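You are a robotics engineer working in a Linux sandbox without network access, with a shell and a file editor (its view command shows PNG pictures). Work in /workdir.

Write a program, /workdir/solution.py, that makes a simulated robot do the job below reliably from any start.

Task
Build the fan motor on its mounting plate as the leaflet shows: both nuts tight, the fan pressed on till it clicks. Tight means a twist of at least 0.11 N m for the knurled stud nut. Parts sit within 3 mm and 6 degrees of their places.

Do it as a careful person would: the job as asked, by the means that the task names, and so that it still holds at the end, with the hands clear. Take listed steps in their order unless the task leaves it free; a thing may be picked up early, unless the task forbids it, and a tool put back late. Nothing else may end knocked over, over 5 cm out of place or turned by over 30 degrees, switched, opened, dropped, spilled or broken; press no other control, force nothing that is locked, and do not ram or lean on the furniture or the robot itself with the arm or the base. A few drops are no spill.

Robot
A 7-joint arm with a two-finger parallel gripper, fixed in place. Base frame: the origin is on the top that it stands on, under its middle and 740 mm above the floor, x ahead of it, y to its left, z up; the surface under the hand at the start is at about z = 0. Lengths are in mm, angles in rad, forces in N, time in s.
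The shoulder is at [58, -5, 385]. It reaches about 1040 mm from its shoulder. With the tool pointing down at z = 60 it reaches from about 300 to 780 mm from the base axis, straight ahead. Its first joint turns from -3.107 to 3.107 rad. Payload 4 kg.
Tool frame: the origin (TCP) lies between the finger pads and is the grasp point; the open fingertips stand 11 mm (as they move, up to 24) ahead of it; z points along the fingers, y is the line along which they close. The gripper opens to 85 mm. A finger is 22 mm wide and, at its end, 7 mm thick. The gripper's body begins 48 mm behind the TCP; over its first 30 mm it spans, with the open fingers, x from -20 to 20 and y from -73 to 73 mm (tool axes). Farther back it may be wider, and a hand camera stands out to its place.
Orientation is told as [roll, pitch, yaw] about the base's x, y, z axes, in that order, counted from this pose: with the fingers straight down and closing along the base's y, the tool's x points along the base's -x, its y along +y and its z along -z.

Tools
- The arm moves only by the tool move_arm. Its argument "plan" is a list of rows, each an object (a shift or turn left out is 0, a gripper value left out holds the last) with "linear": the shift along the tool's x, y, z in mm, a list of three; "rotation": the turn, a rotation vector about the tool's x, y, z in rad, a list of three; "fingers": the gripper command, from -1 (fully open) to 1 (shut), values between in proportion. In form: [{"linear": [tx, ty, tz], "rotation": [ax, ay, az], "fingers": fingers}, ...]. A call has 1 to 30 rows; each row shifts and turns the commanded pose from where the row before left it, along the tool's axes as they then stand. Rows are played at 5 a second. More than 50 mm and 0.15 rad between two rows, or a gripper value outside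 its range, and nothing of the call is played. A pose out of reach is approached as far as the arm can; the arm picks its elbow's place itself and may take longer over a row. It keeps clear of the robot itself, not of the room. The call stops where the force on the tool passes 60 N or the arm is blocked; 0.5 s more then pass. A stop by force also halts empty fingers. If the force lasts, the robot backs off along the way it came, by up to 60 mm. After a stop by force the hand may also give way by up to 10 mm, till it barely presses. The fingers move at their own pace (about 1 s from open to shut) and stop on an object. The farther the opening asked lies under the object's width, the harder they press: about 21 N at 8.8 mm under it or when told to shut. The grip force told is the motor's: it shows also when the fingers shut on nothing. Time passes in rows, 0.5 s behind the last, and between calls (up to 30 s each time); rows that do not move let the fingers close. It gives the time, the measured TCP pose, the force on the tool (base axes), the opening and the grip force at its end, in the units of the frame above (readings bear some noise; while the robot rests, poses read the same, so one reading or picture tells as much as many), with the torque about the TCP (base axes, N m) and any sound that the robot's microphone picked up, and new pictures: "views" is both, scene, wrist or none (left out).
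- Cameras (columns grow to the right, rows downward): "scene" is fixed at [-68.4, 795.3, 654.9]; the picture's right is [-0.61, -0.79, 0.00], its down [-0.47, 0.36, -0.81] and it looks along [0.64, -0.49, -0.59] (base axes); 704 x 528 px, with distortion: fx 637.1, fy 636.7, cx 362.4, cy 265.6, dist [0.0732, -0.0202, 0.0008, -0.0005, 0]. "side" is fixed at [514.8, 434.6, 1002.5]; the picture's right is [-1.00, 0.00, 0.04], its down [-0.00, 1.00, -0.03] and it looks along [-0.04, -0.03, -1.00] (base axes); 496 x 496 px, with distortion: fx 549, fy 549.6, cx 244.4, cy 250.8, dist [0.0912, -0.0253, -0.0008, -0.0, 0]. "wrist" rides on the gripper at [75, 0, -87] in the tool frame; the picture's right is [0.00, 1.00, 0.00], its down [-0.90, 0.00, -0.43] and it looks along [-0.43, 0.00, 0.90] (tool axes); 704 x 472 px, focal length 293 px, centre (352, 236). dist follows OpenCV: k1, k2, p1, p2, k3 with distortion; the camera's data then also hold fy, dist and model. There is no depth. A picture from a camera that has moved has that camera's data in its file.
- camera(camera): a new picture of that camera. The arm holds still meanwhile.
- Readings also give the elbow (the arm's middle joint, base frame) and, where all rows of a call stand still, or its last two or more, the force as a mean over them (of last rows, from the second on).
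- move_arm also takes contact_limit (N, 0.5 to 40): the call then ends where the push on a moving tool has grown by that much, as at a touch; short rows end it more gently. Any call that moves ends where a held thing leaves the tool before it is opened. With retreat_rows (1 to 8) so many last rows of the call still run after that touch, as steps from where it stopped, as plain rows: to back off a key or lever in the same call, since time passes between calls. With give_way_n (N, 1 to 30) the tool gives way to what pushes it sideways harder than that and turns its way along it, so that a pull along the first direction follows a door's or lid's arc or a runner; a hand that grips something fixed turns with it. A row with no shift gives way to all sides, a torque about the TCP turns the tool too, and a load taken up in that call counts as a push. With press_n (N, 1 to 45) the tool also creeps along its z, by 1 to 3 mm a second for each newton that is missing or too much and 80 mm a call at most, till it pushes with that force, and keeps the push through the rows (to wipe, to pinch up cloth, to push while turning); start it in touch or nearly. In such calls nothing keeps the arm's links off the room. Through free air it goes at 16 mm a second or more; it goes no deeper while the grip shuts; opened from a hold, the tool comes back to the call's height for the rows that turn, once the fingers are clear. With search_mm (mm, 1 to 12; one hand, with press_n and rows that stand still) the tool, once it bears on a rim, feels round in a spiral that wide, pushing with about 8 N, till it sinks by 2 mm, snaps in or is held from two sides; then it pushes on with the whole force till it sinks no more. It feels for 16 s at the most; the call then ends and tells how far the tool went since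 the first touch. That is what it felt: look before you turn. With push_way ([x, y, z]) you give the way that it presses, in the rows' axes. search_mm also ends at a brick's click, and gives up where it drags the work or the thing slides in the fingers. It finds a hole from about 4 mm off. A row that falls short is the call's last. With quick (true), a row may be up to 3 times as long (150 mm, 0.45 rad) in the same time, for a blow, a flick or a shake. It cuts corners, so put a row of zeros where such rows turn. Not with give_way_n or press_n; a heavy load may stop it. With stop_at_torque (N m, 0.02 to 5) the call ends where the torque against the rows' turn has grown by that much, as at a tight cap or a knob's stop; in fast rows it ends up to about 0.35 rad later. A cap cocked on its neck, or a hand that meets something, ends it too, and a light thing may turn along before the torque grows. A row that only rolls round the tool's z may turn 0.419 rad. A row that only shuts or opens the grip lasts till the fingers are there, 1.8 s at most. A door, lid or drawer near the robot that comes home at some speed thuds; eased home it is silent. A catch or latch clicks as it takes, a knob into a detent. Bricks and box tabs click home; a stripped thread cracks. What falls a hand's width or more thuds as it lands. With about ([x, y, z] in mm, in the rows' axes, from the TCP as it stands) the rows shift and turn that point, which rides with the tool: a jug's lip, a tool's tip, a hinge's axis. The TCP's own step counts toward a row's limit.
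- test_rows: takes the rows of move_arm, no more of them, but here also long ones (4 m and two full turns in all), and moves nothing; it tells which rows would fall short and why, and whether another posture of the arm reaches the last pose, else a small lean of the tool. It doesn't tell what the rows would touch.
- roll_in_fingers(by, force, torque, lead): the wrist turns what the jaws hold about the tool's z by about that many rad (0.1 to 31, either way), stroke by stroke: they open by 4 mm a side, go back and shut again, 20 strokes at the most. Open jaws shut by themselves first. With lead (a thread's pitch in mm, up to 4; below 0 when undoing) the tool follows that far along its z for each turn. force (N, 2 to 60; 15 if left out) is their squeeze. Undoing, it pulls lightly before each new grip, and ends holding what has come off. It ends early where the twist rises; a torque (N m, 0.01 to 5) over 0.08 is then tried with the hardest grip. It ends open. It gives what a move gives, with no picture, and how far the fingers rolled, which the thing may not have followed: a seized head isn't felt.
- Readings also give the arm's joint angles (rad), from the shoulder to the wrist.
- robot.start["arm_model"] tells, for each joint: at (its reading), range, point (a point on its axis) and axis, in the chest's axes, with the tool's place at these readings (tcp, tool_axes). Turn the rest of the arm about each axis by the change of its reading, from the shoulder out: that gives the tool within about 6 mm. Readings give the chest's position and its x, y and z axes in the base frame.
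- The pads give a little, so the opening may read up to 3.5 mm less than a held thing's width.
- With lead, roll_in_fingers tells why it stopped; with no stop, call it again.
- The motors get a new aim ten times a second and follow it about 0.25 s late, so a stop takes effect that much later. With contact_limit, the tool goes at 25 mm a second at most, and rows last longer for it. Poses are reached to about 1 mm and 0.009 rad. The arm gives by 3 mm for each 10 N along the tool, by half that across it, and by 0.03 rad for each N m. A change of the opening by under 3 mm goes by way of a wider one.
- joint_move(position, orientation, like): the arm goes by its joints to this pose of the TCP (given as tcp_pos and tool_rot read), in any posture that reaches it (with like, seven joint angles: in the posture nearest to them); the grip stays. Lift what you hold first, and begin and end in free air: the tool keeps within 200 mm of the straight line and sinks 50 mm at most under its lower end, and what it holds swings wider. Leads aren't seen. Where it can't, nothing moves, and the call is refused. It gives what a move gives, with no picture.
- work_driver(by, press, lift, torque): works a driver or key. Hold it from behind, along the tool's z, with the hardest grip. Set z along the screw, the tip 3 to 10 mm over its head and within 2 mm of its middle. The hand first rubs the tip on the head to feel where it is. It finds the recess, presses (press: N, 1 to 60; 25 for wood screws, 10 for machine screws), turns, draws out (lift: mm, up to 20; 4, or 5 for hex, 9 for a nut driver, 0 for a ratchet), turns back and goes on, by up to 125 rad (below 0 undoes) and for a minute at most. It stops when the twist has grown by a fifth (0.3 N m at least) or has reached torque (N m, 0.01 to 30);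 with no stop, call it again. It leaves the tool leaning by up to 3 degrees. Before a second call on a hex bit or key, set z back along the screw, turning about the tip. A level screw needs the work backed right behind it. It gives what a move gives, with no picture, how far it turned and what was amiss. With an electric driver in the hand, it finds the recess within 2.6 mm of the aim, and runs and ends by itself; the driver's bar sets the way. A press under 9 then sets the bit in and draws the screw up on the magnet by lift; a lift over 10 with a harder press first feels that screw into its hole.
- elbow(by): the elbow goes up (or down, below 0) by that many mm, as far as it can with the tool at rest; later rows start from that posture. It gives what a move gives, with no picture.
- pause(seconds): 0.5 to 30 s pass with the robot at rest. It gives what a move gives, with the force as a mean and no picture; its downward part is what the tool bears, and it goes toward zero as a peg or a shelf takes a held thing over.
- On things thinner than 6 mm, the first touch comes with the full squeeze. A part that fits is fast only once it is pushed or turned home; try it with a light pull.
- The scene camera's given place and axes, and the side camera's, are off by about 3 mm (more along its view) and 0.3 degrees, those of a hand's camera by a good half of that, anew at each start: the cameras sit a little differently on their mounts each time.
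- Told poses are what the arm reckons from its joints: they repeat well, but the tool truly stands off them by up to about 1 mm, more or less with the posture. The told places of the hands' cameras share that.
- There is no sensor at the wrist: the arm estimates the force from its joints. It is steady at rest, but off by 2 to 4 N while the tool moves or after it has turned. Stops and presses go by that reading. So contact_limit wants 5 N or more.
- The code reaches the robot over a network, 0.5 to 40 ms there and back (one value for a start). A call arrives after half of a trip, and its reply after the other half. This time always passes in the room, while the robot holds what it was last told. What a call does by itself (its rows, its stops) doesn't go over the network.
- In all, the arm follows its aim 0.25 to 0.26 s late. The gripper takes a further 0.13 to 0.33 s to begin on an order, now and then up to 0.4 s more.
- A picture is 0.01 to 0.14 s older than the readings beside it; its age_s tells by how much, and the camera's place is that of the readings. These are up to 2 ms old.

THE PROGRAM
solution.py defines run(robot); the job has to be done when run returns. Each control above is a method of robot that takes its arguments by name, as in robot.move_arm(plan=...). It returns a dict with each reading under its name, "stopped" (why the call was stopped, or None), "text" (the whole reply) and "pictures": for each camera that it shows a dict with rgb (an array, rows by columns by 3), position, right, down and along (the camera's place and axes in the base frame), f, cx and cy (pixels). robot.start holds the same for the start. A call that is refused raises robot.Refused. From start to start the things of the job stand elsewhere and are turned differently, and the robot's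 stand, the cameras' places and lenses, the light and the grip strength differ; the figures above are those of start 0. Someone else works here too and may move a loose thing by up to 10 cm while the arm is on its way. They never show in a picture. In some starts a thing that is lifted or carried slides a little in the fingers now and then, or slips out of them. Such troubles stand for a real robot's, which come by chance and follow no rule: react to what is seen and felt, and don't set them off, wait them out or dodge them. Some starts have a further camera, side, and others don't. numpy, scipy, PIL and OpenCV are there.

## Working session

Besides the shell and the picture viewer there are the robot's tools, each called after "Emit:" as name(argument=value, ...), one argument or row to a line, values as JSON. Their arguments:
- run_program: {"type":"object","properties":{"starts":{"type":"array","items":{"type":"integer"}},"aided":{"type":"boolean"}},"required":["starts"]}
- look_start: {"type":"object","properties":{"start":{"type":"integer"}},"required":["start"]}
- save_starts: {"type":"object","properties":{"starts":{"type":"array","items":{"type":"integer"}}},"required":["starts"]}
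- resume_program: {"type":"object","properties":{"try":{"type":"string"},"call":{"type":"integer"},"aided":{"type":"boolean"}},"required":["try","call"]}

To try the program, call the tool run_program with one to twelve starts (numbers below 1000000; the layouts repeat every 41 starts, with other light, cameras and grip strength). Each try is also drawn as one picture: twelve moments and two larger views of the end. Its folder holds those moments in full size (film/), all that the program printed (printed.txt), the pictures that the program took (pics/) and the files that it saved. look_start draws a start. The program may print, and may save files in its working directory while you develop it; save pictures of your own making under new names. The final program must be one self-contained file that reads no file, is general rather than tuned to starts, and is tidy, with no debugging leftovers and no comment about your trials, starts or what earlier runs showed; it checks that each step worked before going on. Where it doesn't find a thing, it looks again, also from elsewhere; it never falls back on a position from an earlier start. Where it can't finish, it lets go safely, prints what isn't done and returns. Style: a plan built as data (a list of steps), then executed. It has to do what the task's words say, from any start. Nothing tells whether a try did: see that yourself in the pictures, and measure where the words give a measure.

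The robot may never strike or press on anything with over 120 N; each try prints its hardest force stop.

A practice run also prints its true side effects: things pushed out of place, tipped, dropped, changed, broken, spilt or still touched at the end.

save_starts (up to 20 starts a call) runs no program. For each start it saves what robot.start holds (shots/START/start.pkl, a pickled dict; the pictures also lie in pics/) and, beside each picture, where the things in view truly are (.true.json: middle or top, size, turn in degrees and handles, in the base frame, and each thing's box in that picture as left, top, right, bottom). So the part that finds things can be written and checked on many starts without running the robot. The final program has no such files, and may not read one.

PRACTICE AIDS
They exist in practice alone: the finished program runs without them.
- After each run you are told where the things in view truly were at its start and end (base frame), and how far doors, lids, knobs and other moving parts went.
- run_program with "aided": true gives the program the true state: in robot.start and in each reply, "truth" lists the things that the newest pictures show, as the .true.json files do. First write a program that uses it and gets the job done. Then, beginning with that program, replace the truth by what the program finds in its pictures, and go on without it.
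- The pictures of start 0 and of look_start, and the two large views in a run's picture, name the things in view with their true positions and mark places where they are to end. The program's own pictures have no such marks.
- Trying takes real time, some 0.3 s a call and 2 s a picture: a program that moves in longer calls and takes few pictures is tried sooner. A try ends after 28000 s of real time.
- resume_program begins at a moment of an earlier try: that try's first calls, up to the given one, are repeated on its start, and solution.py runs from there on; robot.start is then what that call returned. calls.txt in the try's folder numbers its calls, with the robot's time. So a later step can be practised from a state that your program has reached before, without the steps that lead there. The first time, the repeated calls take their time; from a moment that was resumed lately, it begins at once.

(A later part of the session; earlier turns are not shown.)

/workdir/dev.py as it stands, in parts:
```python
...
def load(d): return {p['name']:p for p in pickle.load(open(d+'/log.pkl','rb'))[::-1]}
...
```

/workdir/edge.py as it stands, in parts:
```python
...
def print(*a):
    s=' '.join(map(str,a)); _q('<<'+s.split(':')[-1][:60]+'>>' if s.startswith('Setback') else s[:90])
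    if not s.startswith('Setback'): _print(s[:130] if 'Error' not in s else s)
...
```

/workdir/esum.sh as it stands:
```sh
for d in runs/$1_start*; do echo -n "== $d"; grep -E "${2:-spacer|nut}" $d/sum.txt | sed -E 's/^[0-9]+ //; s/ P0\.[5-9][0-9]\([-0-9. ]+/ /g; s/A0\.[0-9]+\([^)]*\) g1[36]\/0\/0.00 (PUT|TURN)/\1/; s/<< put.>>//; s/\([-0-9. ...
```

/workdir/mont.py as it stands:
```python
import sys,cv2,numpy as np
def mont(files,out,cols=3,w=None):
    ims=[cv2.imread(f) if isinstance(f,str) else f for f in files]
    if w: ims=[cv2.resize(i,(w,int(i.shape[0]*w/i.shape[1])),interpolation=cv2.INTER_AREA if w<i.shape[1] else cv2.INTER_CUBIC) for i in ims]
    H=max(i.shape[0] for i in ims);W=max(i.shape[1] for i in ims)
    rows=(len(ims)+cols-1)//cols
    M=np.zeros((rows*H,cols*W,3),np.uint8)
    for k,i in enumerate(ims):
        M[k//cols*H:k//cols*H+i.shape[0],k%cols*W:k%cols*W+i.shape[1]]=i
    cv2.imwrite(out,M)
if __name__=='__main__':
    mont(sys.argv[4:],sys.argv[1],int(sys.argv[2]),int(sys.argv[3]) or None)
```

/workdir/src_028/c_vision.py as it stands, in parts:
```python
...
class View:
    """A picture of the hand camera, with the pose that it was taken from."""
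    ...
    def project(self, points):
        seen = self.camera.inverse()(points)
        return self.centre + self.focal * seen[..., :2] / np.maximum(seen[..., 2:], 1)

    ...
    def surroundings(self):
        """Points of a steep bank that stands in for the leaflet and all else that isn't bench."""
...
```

```bash
cd /workdir && cat src/c_vision.py; sh esum.sh 040; ls runs/040_start74
```

```text
# ---------------------------------------------------------------- seeing

CAMERA = Pose([75.05, 0, -87.35], turn(Y, -0.4447) @ turn(Z, np.pi / 2))


def fingertip(opening):
    """How far the fingertips stand ahead of the TCP."""
    return np.sqrt(57.5 ** 2 - (opening / 2 - 5.5) ** 2) - 33


class View:
    """A picture of the hand camera, with the pose that it was taken from."""

    def __init__(self, picture, opening=85, mount_error=np.zeros(6), cast=1):
        axes = np.array([picture["right"], picture["down"], picture["along"]], float).T
        self.told = Pose(picture["position"], turn(rotvec(axes)))
        self.tool, self.opening = self.told @ CAMERA.inverse(), opening
        self.correct(mount_error)
        self.focal = picture["f"]
        self.centre = np.array([picture["cx"], picture["cy"]]) - 0.5
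        rgb = cv2.GaussianBlur(np.asarray(picture["rgb"], np.float32), (0, 0), 0.7)
        grey = rgb.mean(2, keepdims=True)
        self.image = grey + 2.5 * (rgb - grey)
        self.size = np.array(rgb.shape[1::-1])
        red, green, blue = (cv2.GaussianBlur(rgb, (0, 0), 0.7) / cast).transpose(2, 0, 1)
        self.board = (blue > 1.35 * red + 4) & (blue > 1.24 * green + 2)
        self.table = (green > 1.09 * red + 1) & (green > 0.98 * blue) & (blue > 0.97 * red)
        self.ground = self.board | self.table

    def correct(self, mount_error):
        self.mount_error = mount_error
        self.camera = self.told @ Pose(mount_error[:3], turn(mount_error[3:]))

    def project(self, points):
        seen = self.camera.inverse()(points)
        return self.centre + self.focal * seen[..., :2] / np.maximum(seen[..., 2:], 1)

    def on_plane(self, pixels, z):
        flat = (np.asarray(pixels) - self.centre) / self.focal
        rays = flat @ self.camera.rot[:, :2].T + self.camera.rot[:, 2]
        return self.camera.pos + rays * (z - self.camera.pos[2]) / np.minimum(rays[..., 2:], -0.01)

    def shows(self, points):
        """Which points are in the picture and not behind the gripper."""
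        pixels = self.project(points)
        shown = ((pixels > 4) & (pixels < self.size - 5)).all(-1)
        to_tool = self.tool.inverse()
        eye = to_tool(self.camera.pos)
        rays = to_tool(points) - eye
        for x in (13, 0, -13):
            share = (x - eye[0]) / np.minimum(rays[..., 0], -1e-6)
            y, z = eye[1] + share * rays[..., 1], eye[2] + share * rays[..., 2]
            finger = (abs(y) > self.opening / 2 - 1) & (z < fingertip(self.opening) + 3)
            shown &= ~((share < 1) & (finger | (z < -35)))
        return shown

    def behind(self, shape, pose, points):
        """Which points a shape hides."""
        inside = pose.inverse()
        return shape.hides(inside(np.reshape(points, (-1, 3))), inside(self.camera.pos)).reshape(np.shape(points)[:-1])

    def cells(self, points):
        """The rows and the columns in which points appear."""
        pixels = np.clip(np.round(self.project(points)).astype(int), 0, self.size - 1)
        return pixels[..., 1], pixels[..., 0]

    def silhouette(self, shape, pose):
        mask = np.zeros(self.ground.shape, np.uint8)
        for prism in shape.placed(pose):
            low, high = (np.int32(16 * self.project(prism.pose(np.insert(prism.outline, 2, z, axis=1))))
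                         for z in (prism.low, prism.high))
            for face in (low, high, *np.stack([low, high, np.roll(high, 1, 0), np.roll(low, 1, 0)], 1)):
                cv2.fillPoly(mask, [face], 1, shift=4)
        return mask

    def boards(self):
        """The middles of the blue boards on which the parts are laid out."""
        floor = grid((400, 0), 700, 4, BOARD)
        labels, count = ndimage.label(ndimage.binary_closing(self.board[self.cells(floor)], np.ones((9, 9))))
        patches = (floor[labels == label] for label in range(1, count + 1))
        return [patch.mean(0) for patch in patches if 500 < len(patch) < 3500]

    def surroundings(self):
        """Points of a steep bank that stands in for the leaflet and all else that isn't bench."""
        floor = grid(self.camera.pos, 500, 6, TABLE)
        other = ndimage.binary_opening(~self.ground[self.cells(floor)], np.ones((3, 3)))
        labels, _ = ndimage.label(other)
        other &= np.bincount(labels.ravel())[labels] > 1500
        other = ndimage.binary_fill_holes(other)
        floor[..., 2] = np.minimum(12 * ndimage.distance_transform_edt(other), 280)
        return floor[other]

    def edges(self, shape, pose, blockers=(), rough=False):
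        """The shape's visible edge points, their pixels and the edges' normals in the picture."""
        points, tangents = shape.outline(pose, self.camera.pos, rough)
        if not rough:
            keep = self.shows(points)
            for blocker in blockers:
                keep &= ~self.behind(*blocker, points + Z)
            points, tangents = points[keep], tangents[keep]
        pixels = self.project(points)
        return points, pixels, unit(self.project(points + 0.1 * tangents) - pixels)[:, ::-1] * [1, -1]

    def nearest_edges(self, pixels, normals, reach):
        """How far along each normal the picture has an edge, and how strong that is."""
        steps = np.arange(-reach - 1, reach + 1.01, 0.5)
        profile = 0
        for side in (-1, 0, 1):
            at = np.float32((pixels + side * normals[:, ::-1] * [1, -1])[:, None] + steps[:, None] * normals[:, None])
            profile = profile + cv2.remap(self.image, at, None, cv2.INTER_CUBIC, borderMode=cv2.BORDER_REPLICATE) / 3
        slope, steps = norm(profile[:, 2:] - profile[:, :-2]), steps[2:-2]
        before, here, after = slope[:, :-2], slope[:, 1:-1], slope[:, 2:]
        strength = np.where((here >= before) & (here > after), here, 0)
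        offset = steps + np.clip(0.25 * (before - after) / np.minimum(before - 2 * here + after, -1e-6), -0.5, 0.5)
        best = np.arange(len(pixels)), np.argmax(np.sqrt(strength) * np.exp(-(steps / reach) ** 2), 1)
        return offset[best], strength[best]

    @cached_property
    def directions(self):
        """For each pixel, twice its edge's direction as a complex number no longer than 1."""
        slope = (cv2.Sobel(self.image, -1, 1, 0) + 1j * cv2.Sobel(self.image, -1, 0, 1)) / 8
        return ((slope ** 2).sum(2) / ((abs(slope) ** 2).sum(2) + 100)).astype(np.complex64)

    def likeness(self, shape, pose, shifts=((0, 0),)):
        """How well the picture's edge directions agree with a shape's, for each shift in pixels."""
        _, pixels, normals = self.edges(shape, pose, rough=True)
        some, stride = slice(None, None, len(pixels) // 70 + 1), np.array([1, self.size[0]])
        index = np.round(pixels[some]).astype(int) @ stride + (shifts @ stride)[:, None]
        return (self.directions.take(index, mode="clip") @ (normals[some] @ [1, -1j]) ** 2).real / index.shape[1]

    def aligned(self, shape, pose, reach=8):
        """The pose, shifted on its level by a few pixels to where the picture is most like the shape."""
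        shifts = np.mgrid[-reach:reach + 1, -reach:reach + 1].reshape(2, -1).T
        middle, shift = pose(shape.middle), shifts[self.likeness(shape, pose, shifts).argmax()]
        return pose + (self.on_plane(self.project(middle) + shift, middle[2]) - middle)


Match = namedtuple("Match", "score pose")


def fit(views, shape, pose, slack, blockers=(), reach=5, heading=0.0, mount_slack=np.zeros(6)):
    """Moves a shape till its edges lie on the pictures' edges.

    slack holds the uncertainty of its shift and turn, in axes turned by heading; mount_slack holds
    that of the camera on the hand. The score is the share of its edges that the pictures bear out.
    """
    scale, change, score = np.diag(np.r_[slack, mount_slack]), np.zeros(12), 0
    scale[:6] = np.kron(np.eye(2), turn(Z, heading)) @ scale[:6]
    mount_error = views[0].mount_error
    for reach in (reach, reach, 0.5 * reach + 1, 3, 2, 2):
        now = Pose(pose.pos + change[:3], turn(change[3:6]) @ pose.rot)
        rows = []
        for view in views:
            view.correct(mount_error + change[6:])
            points, pixels, normals = view.edges(shape, now, blockers)
            if len(points) >= 8:
                seen = view.camera.inverse()(points)
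                local = view.focal / seen[:, 2:] * np.c_[normals, -(normals * seen[:, :2]).sum(1) / seen[:, 2]]
                pull = local @ view.camera.rot.T
                offset, strength = view.nearest_edges(pixels, normals, reach)
                rows.append(np.c_[offset, strength, pull, np.cross(points - now.pos, pull),
                                  -local, -np.cross(seen, local)])
        if not rows:
            return Match(0, pose)
        rows = np.concatenate(rows)
        offset, strength, slopes = rows[:, 0], rows[:, 1] ** 2, rows[:, 2:]
        score = np.mean(strength / (strength + 36) * np.exp(-(offset / 0.8) ** 2))
        weighted = (slopes @ scale).T * strength / (strength + 100) / (1 + (4 * offset / reach) ** 2)
        change = scale @ np.linalg.solve(weighted @ slopes @ scale + np.eye(12), weighted @ (offset + slopes @ change))
    return Match(score, Pose(pose.pos + change[:3], turn(change[3:6]) @ pose.rot))


def best(matches):
    return max(matches, key=lambda match: match.score, default=Match(0, None))


def flat_slack(part, pose, shift=5):
    """The uncertainty of a part that rests on something level."""
    return [shift, shift, 0, 0, 0, 0.02 * shift if part.period or pose.tilt > 1 else 0]


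def resting(part, rot, floor):
    """The height of a part's origin when it lies on a floor, turned by rot."""
    return floor if rot[2, 2] > 0.9 else floor + 0.5 - (part.shape.points @ rot[2]).min()


def guesses(view, part, floor, allowed, lie=np.eye(3), count=40):
    """The likeliest poses, all over a picture, of a part that rests on a floor at an allowed place."""
    shape, height = part.shape, resting(part, lie, floor)
    period = part.period if lie[2, 2] > 0.9 else np.pi * (2 - part.reversible)
    extent = norm(np.ptp(shape.edges[:, 0] @ lie.T, axis=0)[:2])
    level = np.median(shape.outline(Pose(height * Z, lie), 1000 * Z)[0][:, 2])
    yaw_step = min(7 * (view.camera.pos[2] - level) / view.focal / extent, 0.25)
    rots = [turn(Z, yaw) @ lie for yaw in np.linspace(0, period, int(period / yaw_step) + 1, endpoint=False)]
    tile = 48 if extent > 45 else 20
    shifts = np.mgrid[0:tile:2, 0:tile:2].reshape(2, -1).T - tile // 2

    def under(pixel, rot):
        return Pose(view.on_plane(pixel, level) - rot @ shape.middle, rot).at_height(height)

    found = []
    for column, row in np.mgrid[0:view.size[0]:tile, 0:int(0.7 * view.size[1]):tile].reshape(2, -1).T:
        if np.count_nonzero(~view.ground[row:row + tile, column:column + tile]) >= 8:
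            middle = np.array([column, row]) + tile // 2
            for rot in rots:
                scores = view.likeness(shape, under(middle, rot), shifts)
                found.append((scores.max(), middle + shifts[scores.argmax()], rot))

    poses = []
    for _, pixel, rot in sorted(found, key=lambda f: -f[0])[:30 * count]:
        pose = under(pixel, rot)
        known = any(norm(pose.pos - p.pos) < 8 and norm(pose.rot[0] - p.rot[0]) < 0.4 for p in poses)
        if not known and allowed(pose(shape.middle)) and view.shows(pose(shape.edges[:, 0])).mean() > 0.7:
            poses.append(pose)
        if len(poses) == count:
            break
    return poses


== runs/040_start71
1spacer PUT1[620 251] | A0.73T89 g13/0/0.50 DOWN << regrip.>> | A0.70T89 g13/0/0.90 short3.7 F0 S0.73 -0.0 |
2spacer PUT0[589 246] | A0.84 g13/-7/0.00 F1 |
6spacer PUT1[325 358] | A0.84 g13/-7/0.00 F1 |
9nut TURN DOWN A0.92 g16/0/0.90 e 1414, in _epick |
== runs/040_start74
9nut TURN DOWN << slip.>> | S0.26 0.2 A0.34X A0.92 F1 z92.9 |
11nut A0.17X A0.30X Stopped, as no nut is to be seen where the hand can take it. Not done: mount the second nu |
== runs/040_start76
2spacer PUT1[689 221] | A0.64T89 g13/0/0.50 DOWN << regrip.>> | A0.44T89 g13/0/0.90 short1.8 H0.36s0.0 F1 |
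9nut TURN DOWN A0.95 g16/0/0.90 e 1414, in _epick |
== runs/040_start79
1spacer PUT1[504 266] | A0.81T89 g13/0/0.65 short8.9 F0 S0.77 0.2 |
2spacer PUT1[583 251] | A0.64T89 g13/0/0.65 short4.7 F0 S0.70 -0.1 |
6spacer PUT1[325 357] | A0.60T89 g13/0/0.65 short9.1 F0 S0.81 0.0 |
9nut TURN DOWN A0.91 g16/0/0.90 e 1414, in _epick |
== runs/040_start80
1spacer PUT1[568 304] | A0.56T89 g13/0/0.50 DOWN << regrip.>> | A0.44T89 g13/0/0.90 short8.3 F0 S0.82 -0.2 |
7spacer PUT1[376 313] | A0.67T89 g13/0/0.90 short3.6 F0 S0.83 -0.5 |
9nut TURN DOWN << slip.>> | A0.92 << slip.>> | A0.94 F1 << the arm was held up on its way.>> | S0.91 -0.2 |
11nut TURN DOWN A0.96 g16/0/0.90 e 1414, in _epick |
== runs/040_start81
1spacer PUT0[327 361] | A0.89 g13/-7/0.00 F1 |
9nut TURN DOWN A0.96 g16/0/0.90 e 1414, in _epick |
calls.txt
film
film.png
log.pkl
pics
printed.txt
solution.py
sum.txt
trace.txt
```

```bash
cd /workdir && cat runs/040_start74/sum.txt | cut -c1-250; cat runs/040_start74/printed.txt | cut -c1-300; grep -n "=====" runs/040_start74/trace.txt
```

```text
 cal 0.78 [-0.5  0.5  1.2] [441.  304.5   0.1] bias [ 0.9  0.6 -0. ] [ 0.2 -0.8 -1.4]
44 0bracket A0.79(1.8 -0.1 0.0) g24/0/0.00 H0.69(0.8 -0.6 0.4)s-0.7 P0.87(1.6 0.2 F1 
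101 1spacer A0.88(1.7 0.3 0.0) g13/0/0.00 H0.76(0.9 0.2 0.2)s-0.5 P0.84(1.2 0.2 F1 
136 2spacer A0.89(1.3 0.3 0.0) g13/0/0.00 H0.79(1.3 -0.2 0.1)s-0.3 P0.84(1.3 0.2 F1 
170 3frame A0.67(1.0 0.3 0.0) g42/0/0.00 H0.74(1.1 -0.1 1.4)s-1.2 P0.83(1.6 0.2 F1 
205 4coil A0.75(1.8 0.0 0.0) g26/0/0.00 H0.73(1.3 0.1 0.1)s-0.5 P0.79(0.8 0.0 F1 
239 5rotor A0.95(1.7 -0.3 -0.0) g6/0/0.00 H0.66(1.2 -0.6 0.6)s-0.7 P0.94(1.1 0.0 F1 
279 6spacer A0.89(2.0 -0.2 0.0) g13/0/0.00 H0.75(1.1 -0.5 0.8)s-1.1 P0.71(1.0 0.2 F1 
314 7spacer A0.87(1.6 0.7 0.0) g13/0/0.00 H0.78(1.5 -0.4 1.1)s-1.3 P0.80(1.3 0.2 F1 
348 8bracket A0.76(1.3 0.2 0.0) g24/0/0.06 H0.66(1.4 -0.0 0.8)s-0.9 P0.76(1.3 0.3 F1 
384 9nut A0.93(1.8 -0.3 0.0) g16/0/0.00 TURN DOWN << it slipped out of the fingers.>>
404 9nut P0.75(1.2 0.3 S0.26 0.2 A0.34X A0.92(1.0 0.0 0.0) g16/0/0.00 H0.79(0.8 -0.0 0.5)s-0.6 P0.76(1.4 0.3 F1  P0.70(1.1 0.9 z92.9
482 11nut A0.17X A0.30X Stopped, as no nut is to be seen where the hand can take it. Not done: mount the second nu
Stopped, as no nut is to be seen where the hand can take it. Not done: mount the second nut, tighten the second nut.
23:===== 0bracket_mount
48:===== 1spacer_mount
73:===== 2spacer_mount
98:===== 3frame_mount
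123:===== 4coil_mount
148:===== 5rotor_mount
175:===== 6spacer_mount
201:===== 7spacer_mount
226:===== 8bracket_mount
252:===== 9nut_mount
268:===== 9nut_mount
321:===== 11nut_mount
```

View /workdir/runs/040_start74/film.png

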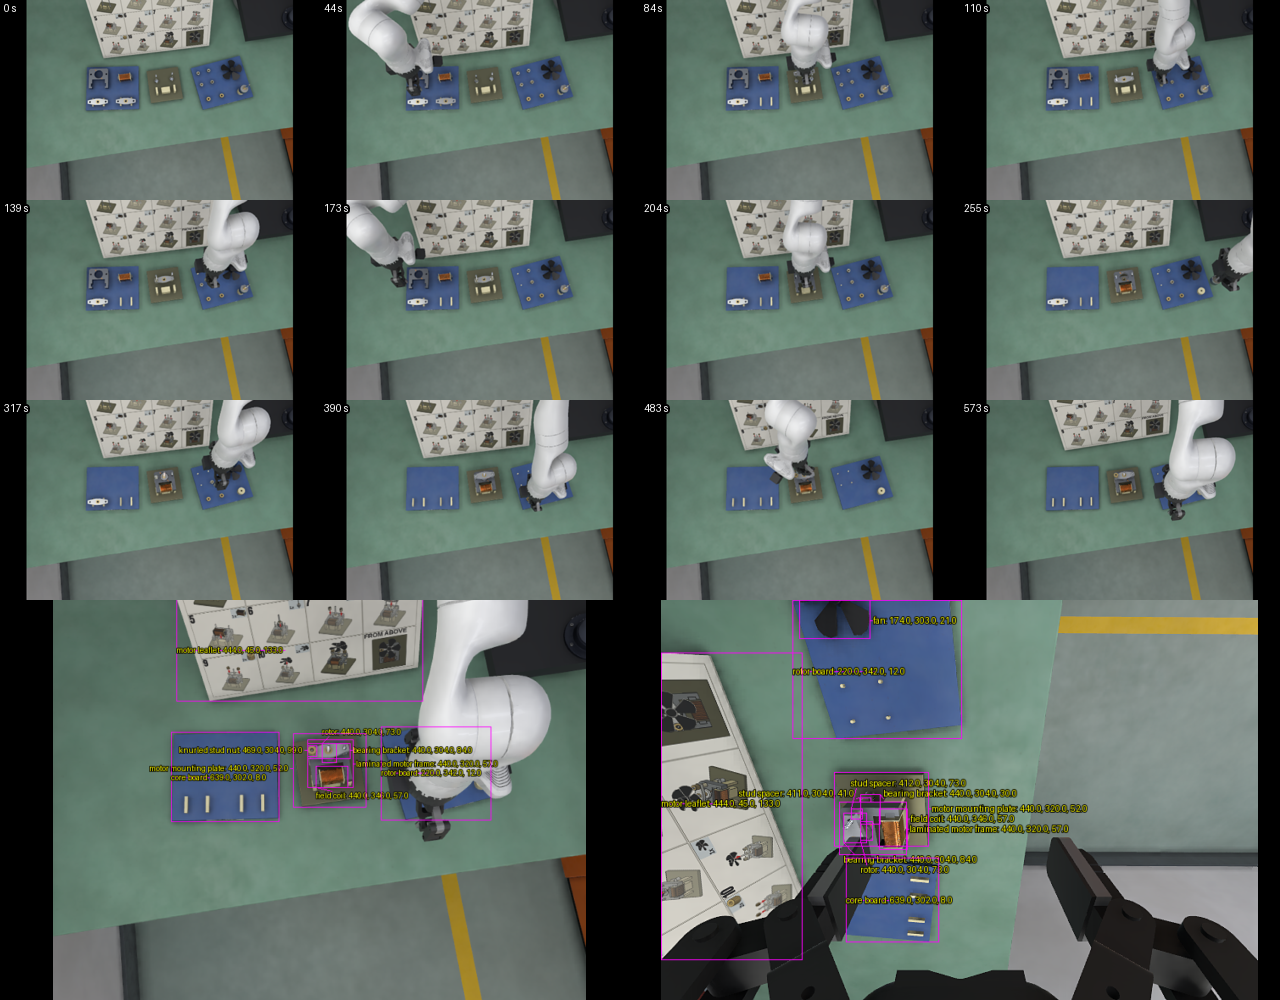

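```bash
cd /workdir && cat > t47.py <<'E'
import pickle,sys,glob,numpy as np
for d in sorted(sum([glob.glob(f'runs/{a}*') for a in sys.argv[1:]],[])):
    try: L=pickle.load(open(d+'/log.pkl','rb'))
    except Exception: continue
    last=None;lp=None
    for p in L:
        T=[t for t in p.get('truth') or [] if 'leaflet' in t['name']]
        if T:
            c=np.r_[T[0]['centre'][:2],T[0]['yaw']]
            if last is not None and np.abs(c-last).max()>1.5: print(d,lp['name'],lp['tcp'].astype(int),'->',p['name'],p['tcp'].astype(int),last,c)
            last=c;lp=p
E
python3 t47.py 040 036 026 027; sed -n 252,345p runs/040_start74/trace.txt | cut -c1-200
```

```text
runs/036_start74 7spacer_mount#74 [551 353 164] -> 7spacer_mount#75 [334 129 164] [449.  86. 179.] [ 441.   71. -178.]
runs/036_start77 11nut_mount#97 [430 454  66] -> 11nut_mount#98 [435 344 200] [457.  52. 175.] [463.  46. 168.]
runs/040_start74 9nut_mount#38 [461 304 200] -> 9nut_mount#39 [430 105 165] [449.  86. 179.] [ 444.   45. -179.]
===== 9nut_mount
263 385.6 7  [304.4, 401.3, 165.5] [0.001, -0.003, 0.0] e [-0.5 -0.1  0.5] F [0.1, 0.4, -1.2] [0.01, -0.01, -0.13] w 84.8 0.1 el 672 [-0.8  0.7  0.9  1.5] 
264 pic 9nut_mount#33
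266 387.8 4  [284.9, 401.8, 164.9] [-0.002, 0.002, 0.0] e [ 0.3  0.1 -0.1] F [-0.8, 0.5, -2.2] [0.01, -0.09, -0.07] w 26.0 0.1 el 674 [-0.8  0.7  0.9  1.5] 
267 389.3 5  [284.0, 401.7, 68.2] [-0.003, 0.002, 0.0] e [-0.6  0.  -0.2] F [0.0, -0.5, -0.8] [0.1, 0.08, 0.04] w 26.0 0.0 el 623 [-0.6  0.9  0.7  1.3] 
268 pic 9nut_mount#34
270 391.0 4  [284.1, 401.7, 68.4] [-0.002, 0.002, 0.0] e [-0.8  0.2 -0. ] F [0.1, -0.4, -1.0] [0.04, 0.12, -0.04] w 26.0 0.0 el 623 [-0.6  0.9  0.7  1.3] 
271 392.9 7 {'contact_limit': 10} [284.3, 401.0, 34.8] [-0.002, 0.002, 0.0] e [-0.6 -0.5 -0.1] F [-0.6, 1.3, 1.1] [-0.24, -0.25, 0.13] w 26.0 0.0 el 601 [-0.6  0.9  0.6  1.3] 
272 394.3 1  [284.3, 401.0, 34.7] [-0.002, 0.002, 0.0] e [-0.6 -0.5 -0.2] F [-0.6, 1.4, 1.2] [-0.22, -0.27, 0.12] w 16.0 35.1 el 601 [-0.6  0.9  0.6  1.3] 
273 395.8 5  [284.9, 400.7, 60.2] [-0.002, 0.002, 0.0] e [ 0.  -0.8  0.3] F [0.1, 0.8, -1.9] [0.0, -0.09, -0.31] w 16.0 34.9 el 617 [-0.6  0.9  0.6  1.3] 
274 397.1 4  [284.4, 401.3, 167.5] [-0.002, 0.002, 0.0] e [-0.5 -0.2  0.8] F [-0.7, 0.3, -1.1] [0.05, -0.23, -0.12] w 16.0 34.8 el 677 [-0.8  0.7  0.9  1.5] 
275 398.5 4  [284.8, 401.5, 259.7] [-0.003, 0.002, 0.0] e [ 0.1  0.1 -0.3] F [-0.8, 0.3, -1.6] [0.03, -0.16, -0.22] w 16.0 34.6 el 714 [-0.9  0.6  1.1  1.6] 
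276 401.1 8  [460.9, 303.9, 259.2] [-0.002, 0.002, 0.0] e [ 0.6  0.  -0.8] F [-0.8, 1.2, -0.3] [-0.23, -0.16, 0.01] w 0.0 26.6 el 691 [-0.9  0.6  1.2  2. ] ['heard: thud', 'stopped in row 8: the held 
277 401.8 1  [460.9, 304.0, 259.5] [-0.002, 0.002, 0.0] e [0.  0.1 0.3] F [-0.8, 1.2, -0.1] [-0.19, -0.16, -0.01] w 0.0 26.5 el 691 [-0.9  0.6  1.2  2. ] ['heard: thud']
278 402.9 1  [460.8, 304.0, 259.5] [-0.002, 0.002, 0.0] e [-0.1  0.1  0.3] F [-0.8, 1.0, -0.2] [-0.18, -0.19, -0.04] w 10.8 0.1 el 691 [-0.9  0.6  1.2  2. ] ['heard: thud, thud, thud']
279 404.1 3  [460.7, 303.9, 280.1] [-0.002, 0.002, 0.0] e [-0.2  0.   0.9] F [-1.0, 0.0, -1.7] [0.08, -0.16, -0.14] w 10.8 0.1 el 698 [-0.9  0.6  1.2  2. ] ['heard: thud']
===== 9nut_mount
280 405.8 6  [468.4, 304.2, 165.1] [0.0, 0.005, -0.001] e [-0.9  0.4  0.1] F [-1.4, 1.2, 0.1] [-0.19, -0.22, 0.01] w 85.2 0.0 el 649 [-0.8  0.7  1.   1.9] 
281 pic 9nut_mount#35
282 407.2 3  [469.5, 303.8, 200.1] [0.002, 0.005, -0.001] e [ 0.5 -0.1  0.1] F [-1.0, 0.6, -1.4] [-0.12, -0.23, -0.2] w 85.2 0.1 el 665 [-0.8  0.7  1.   2. ] 
283 409.1 7  [342.7, 377.1, 200.2] [-0.002, 0.0, 0.005] e [-1.   0.4  0.2] F [0.9, 0.5, -0.9] [0.11, -0.13, -0.13] w 85.2 0.0 el 686 [-0.8  0.7  1.   1.7] 
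284 pic 9nut_mount#36
NOTE nut []
285 412.7 5  [241.3, 343.7, 200.0] [-0.002, 0.0, 0.005] e [-0.1 -1.2  0. ] F [0.6, 1.1, -0.9] [0.0, 0.07, -0.05] w 85.2 0.1 el 724 [-0.8  0.7  0.8  1.4] 
286 pic 9nut_mount#37
NOTE nut []
287 417.3 9  [460.5, 304.1, 200.1] [-0.002, 0.002, 0.005] e [0.3 0.2 0.1] F [-2.2, 1.4, 0.1] [-0.27, -0.36, 0.01] w 85.2 0.1 el 668 [-0.8  0.7  1.   2. ] 
288 pic 9nut_mount#38
NOTE nut [([415, 102, 15], 90)]
289 421.4 9  [430.1, 105.6, 165.7] [-0.004, 0.002, 0.005] e [0.3 0.1 0.7] F [-1.0, 2.7, 0.2] [-0.32, -0.12, -0.1] w 85.2 0.0 el 704 [-0.8  0.8  0.7  2.1] 
290 pic 9nut_mount#39
291 422.6 3  [429.7, 186.0, 164.3] [-0.004, 0.002, 0.005] e [-0.1  0.5 -0.7] F [0.0, 0.3, -0.2] [0.08, -0.32, -0.19] w 85.2 0.0 el 693 [-0.8  0.8  0.8  2. ] 
292 pic 9nut_mount#40
293 424.0 3  [430.2, 184.8, 200.1] [0.0, 0.0, 0.005] e [ 0.4 -0.9  0.1] F [-0.4, 1.8, -2.5] [-0.37, -0.14, -0.29] w 85.2 0.1 el 709 [-0.9  0.7  0.9  2. ] 
294 426.7 11  [654.4, 305.4, 199.7] [-0.002, 0.002, 0.005] e [-0.3  0.1 -0.3] F [-1.9, 0.3, 0.1] [-0.06, -0.35, -0.09] w 85.2 0.0 el 558 [-0.8  0.7  1.4  2.4] 
295 pic 9nut_mount#41
NOTE nut []
296 432.5 16  [252.8, 395.8, 165.6] [-0.002, 0.0, -0.004] e [-0.3 -0.   0.6] F [0.3, 0.8, 0.0] [0.07, -0.04, -0.06] w 85.2 0.0 el 687 [-0.7  0.7  0.8  1.4] 
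297 pic 9nut_mount#42
299 434.7 4  [232.6, 395.9, 164.9] [-0.002, -0.001, 0.0] e [-0.4 -0.  -0.1] F [0.9, 0.7, 0.2] [0.07, 0.01, 0.0] w 26.0 0.0 el 690 [-0.7  0.7  0.8  1.3] 
300 436.3 5  [232.0, 395.8, 68.3] [-0.003, 0.0, 0.0] e [-1.  -0.1 -0.1] F [-0.5, 0.3, 0.4] [0.03, -0.27, 0.14] w 26.0 0.0 el 637 [-0.6  0.9  0.6  1.2] 
301 pic 9nut_mount#43
303 438.0 4  [233.3, 395.5, 68.5] [-0.002, -0.001, 0.0] e [ 0.2 -0.2  0.1] F [-0.6, 0.4, 0.9] [0.02, -0.3, 0.03] w 26.0 0.0 el 637 [-0.6  0.9  0.6  1.2] 
304 439.9 7 {'contact_limit': 10} [233.1, 396.1, 34.8] [-0.002, 0.0, 0.0] e [ 0.   0.4 -0.1] F [-0.3, 0.1, 0.1] [0.02, 0.13, -0.01] w 26.0 0.1 el 616 [-0.5  0.9  0.5  1.1] 
305 441.2 1  [233.1, 396.2, 34.7] [-0.003, 0.0, 0.0] e [ 0.   0.5 -0.2] F [0.0, -0.3, 0.0] [0.09, 0.14, -0.03] w 16.0 34.9 el 616 [-0.5  0.9  0.5  1.1] 
306 442.8 5  [233.0, 396.0, 60.4] [-0.002, -0.001, 0.0] e [-0.1  0.3  0.5] F [0.6, 1.4, -2.8] [-0.24, 0.1, -0.28] w 16.0 34.6 el 633 [-0.5  0.9  0.6  1.2] 
307 444.1 4  [233.5, 395.9, 167.4] [-0.002, -0.001, 0.0] e [0.4 0.2 0.7] F [-0.4, 0.6, -2.3] [-0.2, 0.03, -0.28] w 16.0 35.3 el 691 [-0.7  0.7  0.8  1.3] 
309 447.7 10  [470.0, 303.2, 165.8] [-0.002, 0.002, -0.007] e [ 0.8 -0.5 -1. ] F [-1.4, 1.2, -0.9] [-0.37, -0.06, -0.08] w 16.0 35.1 el 649 [-0.8  0.7  1.   1.9] 
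310 448.9 3  [469.0, 303.9, 144.7] [-0.002, 0.002, -0.007] e [-0.2  0.2 -0.1] F [-0.4, 1.6, -0.8] [-0.31, 0.11, 0.01] w 16.0 35.2 el 640 [-0.7  0.7  0.9  1.9] 
311 pic 9nut_mount#44
312 450.2 3  [469.6, 305.1, 139.4] [-0.002, 0.002, -0.007] e [0.1 1.1 0.2] F [-0.6, 0.6, -0.5] [-0.25, 0.02, 0.03] w 16.0 35.2 el 636 [-0.7  0.8  0.9  1.9] 
313 451.3 3  [469.5, 303.6, 136.5] [-0.002, 0.002, -0.007] e [ 0.  -0.4  0.3] F [-0.7, 1.0, -0.4] [-0.27, 0.09, -0.01] w 16.0 34.8 el 636 [-0.7  0.8  0.9  1.9] 
314 452.1 1 {'contact_limit': 10} [469.9, 303.8, 132.9] [-0.002, 0.002, -0.007] e [ 0.4 -0.2 -0.3] F [0.6, -0.9, -0.8] [0.18, -0.05, 0.01] w 16.0 34.9 el 634 [-0.7  0.8  0.9  1.9] 
315 454.0 7  [469.3, 303.8, 125.5] [-0.002, 0.002, -0.007] e [-0.2 -0.2 -0.7] F [0.5, -1.3, 0.6] [0.23, -0.04, 0.03] w 16.0 34.6 el 629 [-0.7  0.8  0.9  1.9] 
316 454.7 1 {'contact_limit': 10} [469.5, 304.4, 123.0] [-0.002, 0.002, -0.007] e [ 0.   0.4 -0.2] F [-0.1, 0.3, -0.5] [-0.1, -0.02, -0.04] w 16.0 35.2 el 627 [-0.7  0.8  0.9  1.9] 
317 457.1 9 {'contact_limit': 10} [469.8, 303.8, 119.3] [-0.002, 0.002, -0.007] e [ 0.3 -0.2  4.6] F [-2.5, -3.1, 7.3] [0.09, 0.07, -0.02] w 16.0 33.9 el 626 [-0.7  0.8  0.9  1.9] 
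318 457.8 1  [469.8, 303.8, 119.4] [-0.002, 0.002, -0.007] e [ 0.3 -0.2  0.1] F [-0.5, -1.2, -0.3] [0.14, 0.0, -0.03] w 16.0 35.1 el 627 [-0.7  0.8  0.9  1.9] 
319 459.4 1  [469.7, 303.8, 119.3] [-0.002, 0.002, 0.002] e [ 0.2 -0.2  0. ] F [0.2, -0.8, -0.6] [0.19, 0.08, -0.04] w 20.8 0.1 el 626 [-0.7  0.8  0.9  1.9] 
320 460.6 3  [469.2, 304.3, 140.4] [-0.002, 0.002, 0.002] e [-0.3  0.3  1.1] F [1.1, 0.9, -3.3] [-0.03, 0.27, -0.25] w 20.8 0.0 el 637 [-0.7  0.8  0.9  1.9] 
321 461.7 3  [469.6, 304.6, 165.8] [0.0, 0.0, 0.002] e [0.1 0.6 0.8] F [-0.7, 0.6, -1.7] [0.06, -0.12, -0.27] w 20.8 0.0 el 650 [-0.8  0.7  1.   1.9] 
322 468.2 30  [469.9, 304.4, 165.6] [-0.002, 0.0, -2.789] e [0.4 0.6 0.6] F [0.3, 6.4, -6.3] [-0.79, 0.02, -0.15] w 21.5 0.1 el 694 [-0.1  0.   0.8 -0.3] 
323 472.4 18  [469.4, 304.3, 165.1] [-0.002, 0.0, 2.361] e [-0.1  0.5  0.1] F [-0.1, 6.5, -5.5] [-0.79, -0.05, -0.15] w 21.5 0.1 el 692 [ 0.3 -0.2  0.8 -1.2] 
324 pic 9nut_mount#45
325 475.1 10 {'contact_limit': 10} [468.5, 304.9, 119.4] [-0.002, 0.0, 2.361] e [-0.6  0.5 -0.1] F [0.0, 0.4, 2.5] [-0.13, 0.03, 0.15] w 21.5 0.1 el 667 [ 0.2 -0.3  0.7 -1.2] 
326 476.2 3  [468.6, 304.9, 119.6] [-0.002, 0.0, 2.361] e [-0.5  0.5  0.1] F [0.2, 0.4, 1.8] [-0.11, 0.06, 0.12] w 21.5 0.1 el 667 [ 0.2 -0.3  0.7 -1.2] 
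327 pic 9nut_mount#46
328 480.6 19  [468.7, 304.5, 119.9] [-0.002, -0.002, -2.365] e [-0.4  0.1  0.4] F [0.3, 0.4, 0.0] [-0.08, 0.11, -0.02] w 21.5 0.1 el 668 [-0.2  0.2  0.7 -0. ] 
329 pic 9nut_mount#47
330 481.9 3  [468.6, 305.4, 165.1] [-0.002, -0.002, -2.367] e [-0.4  1.   0.1] F [0.8, -0.2, -0.5] [-0.02, 0.11, -0.07] w 21.5 0.1 el 690 [-0.2  0.2  0.8 -0. ] 
===== 11nut_mount
331 483.2 3  [468.9, 305.1, 200.3] [-0.002, -0.002, -2.367] e [0.1 0.3 0.3] F [0.0, 0.0, -0.8] [-0.06, 0.01, -0.12] w 21.5 0.0 el 706 [-0.2  0.2  0.9 -0. ] 
332 489.5 29  [488.5, 305.5, 199.6] [-0.002, 0.0, 0.002] e [-0.1  0.1 -0.4] F [-1.0, -6.0, 4.4] [0.74, -0.02, -0.05] w 85.2 0.0 el 655 [-0.8  0.7  1.1  2. ] 
333 pic 11nut_mount#48
NOTE nut []
334 492.8 4  [460.1, 304.5, 200.1] [-0.002, 0.0, 0.002] e [-0.  -0.   0.1] F [0.6, -6.8, 4.0] [1.0, 0.22, -0.04] w 85.2 0.0 el 668 [-0.8  0.7  1.   1.9] 
335 pic 11nut_mount#49
NOTE nut []
336 497.6 8  [654.2, 305.6, 199.6] [-0.002, 0.0, 0.002] e [-0.5  0.3 -0.4] F [-1.0, -6.7, 5.3] [0.82, 0.03, -0.02] w 85.2 0.1 el 557 [-0.8  0.7  1.4  2.4] 
337 pic 11nut_mount#50
NOTE nut []
338 503.0 16  [241.3, 344.8, 199.2] [-0.002, 0.0, 0.002] e [-0.1 -0.1 -0.8] F [1.0, -6.0, 5.8] [0.88, 0.25, 0.12] w 85.2 0.1 el 723 [-0.8  0.7  0.8  1.4] 
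339 pic 11nut_mount#51
NOTE nut []
340 507.2 7  [390.3, 394.3, 199.9] [-0.002, 0.0, 0.002] e [ 0.2 -0.2 -0.1] F [-0.7, -5.7, 4.3] [0.7, -0.03, 0.02] w 85.2 0.2 el 664 [-0.8  0.7  1.   1.7] 
341 pic 11nut_mount#52
NOTE nut []
342 511.0 8  [584.0, 395.5, 199.6] [-0.002, 0.002, 0.002] e [-0.7  0.2 -0.4] F [-0.3, -6.9, 4.6] [0.93, 0.08, 0.02] w 85.2 0.1 el 570 [-0.8  0.7  1.4  2.2] 
343 pic 11nut_mount#53
NOTE nut [([675, 345, 8], 0)]
344 514.4 5  [674.1, 345.2, 164.4] [-0.002, 0.002, 0.002] e [-0.1  0.3 -0.6] F [-0.5, -7.0, 5.4] [0.92, 0.08, 0.23] w 85.2 0.1 el 504 [-0.7  0.7  1.5  2.4] 
345 pic 11nut_mount#54
346 515.6 3  [674.6, 345.5, 200.9] [0.0, 0.0, 0.002] e [0.4 0.5 0.9] F [-0.1, -6.9, 3.6] [0.92, 0.07, -0.02] w 85.2 0.2 el 516 [-0.7  0.7  1.5  2.5] 
347 520.1 20  [171.5, 433.4, 200.8] [-0.002, 0.0, 0.002] e [ 0.1 -1.5  0.8] F [1.2, -6.7, 5.2] [1.05, 0.24, 0.03] w 85.2 0.0 el 698 [-0.8  0.7  0.9  1.2] 
348 pic 11nut_mount#55
```

```bash
cd /workdir && cat dev.py | head -40; cat > t48.py <<'E'
import pickle,sys,glob,numpy as np,cv2
exec(''.join(open(f).read() for f in sorted(glob.glob('src/[a-z]_*.py'))))
ims=[]
for d in sys.argv[1:]:
    L=pickle.load(open(f'runs/{d}/log.pkl','rb')); p=L[0]
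    palm=np.mean(p['rgb'][-25:,320:384],axis=(0,1)); cast=np.clip(palm/palm[1],.87,1.12)
    v=View(p,85,np.zeros(6),cast); S=v.surroundings()
    a=np.array(p['rgb']).copy(); b=a.copy(); b[v.table]=(0,200,0); b[v.board]=(0,0,255)
    for q in v.project(S*[1,1,0]).astype(int): cv2.circle(b,tuple(q.tolist()),1,(255,0,0),-1)
    q=v.project(np.array([415,102,0])).astype(int); cv2.circle(b,tuple(q.tolist()),5,(255,255,0),-1)
    print(d,cast,len(S),S.min(0),S.max(0),q)
    ims.append(np.hstack([a,b]))
cv2.imwrite('v/sur.png',np.vstack(ims)[...,::-1])
E
python3 t48.py 040_start74 036_start77
```

```text
import os; os.environ['OPENBLAS_NUM_THREADS']='1'
import pickle,glob,time,sys
for f in sorted(glob.glob('/workdir/src/[a-z]_*.py')): exec(compile(open(f).read(),f,'exec'))
from mont import mont
PLAN=PLAN[1:]
np.set_printoptions(precision=2,suppress=True,linewidth=200)
def load(d): return {p['name']:p for p in pickle.load(open(d+'/log.pkl','rb'))[::-1]}
RUNS=sorted(glob.glob('/workdir/runs/014_*'))+[f'/workdir/runs/013_start{s}' for s in (1,3,8,12)]
CAL=pickle.load(open('/workdir/cal.pkl','rb'))
def truth(p,n): return [t for t in p['truth'] if n in t['name'] and ('board' in n or 'board' not in t['name'])]
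PN=dict(bracket=BRACKET,spacer=SPACER,frame=FRAME,coil=COIL,rotor=ROTOR,nut=NUT,fan=FAN,plate=PLATE)
def tpose(t,n):
    R=turn(Z,np.radians(t['yaw']+180)); return Pose(np.array([*t['centre'][:2],t['foot_top_z'][0]])+R@{'fan':[2,0,0],'frame':[0,-15.9,0],'plate':[0,-16,0]}.get(n,[0,0,0]),R)
def V(p,e=None):
    e=p['e'] if e is None else e
    v=View(p,p['w'],e[:6],p.get('cast',1)); v.rgb=p['rgb']; return v
def draw(v,items,k=1,box=None):
    im=cv2.resize(np.ascontiguousarray(v.rgb[:,:,::-1]),None,fx=k,fy=k,interpolation=cv2.INTER_CUBIC)
    for it in items:
        for u in v.edges(*it)[1]: cv2.circle(im,tuple(np.int32(((u+.5)*k-.5)*8)),6,(0,0,255),-1,cv2.LINE_AA,3)
    if box is not None:
        c=np.clip(v.project(box[0]),box[1],v.size-box[1]).astype(int); im=im[(c[1]-box[1])*k:(c[1]+box[1])*k,(c[0]-box[1])*k:(c[0]+box[1])*k]
    return im

class FakeArm:
    def can_reach(s,*a): return True
def loadrun(d):
    L=pickle.load(open(d+'/log.pkl','rb')); palm=np.mean(L[0]['rgb'][-25:,320:384],axis=(0,1))
    for p in L: p['cast']=np.clip(palm/palm[1],.87,1.12)
    b=Bench(FakeArm()); o=V(L[0]); b.middle=np.array([440,320,0]); b.boards=o.boards(); b.surroundings=o.surroundings(); b.plate=Pose(**next(p['plate'] for p in L if p['plate']))
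    b.first_views=[V(p) for p in L if p['name'].startswith('survey')][-2:]
    return L,b
_MOT={}
def motor_at(k):
    if k not in _MOT: _MOT[k]=Shape(*PLATE.shape.prisms,*[q for s in PLAN[:k] if s.action=='mount' for q in s.part.shape.placed(Pose(s.seat))])
    return _MOT[k]
def stepno(p):
    m=re.match(r'\d+',p['name']); return int(m[0]) if m and '_' in p['name'] else 0
040_start74 [0.94706588 1.         1.02378786] 6648 [ -66.8 -131.6   12. ] [863.2 186.4 280. ] [340 268]
036_start77 [0.98611679 1.         0.96841834] 5566 [ -84.3 -104.2   12. ] [839.7 171.8 280. ] [349 282]
```

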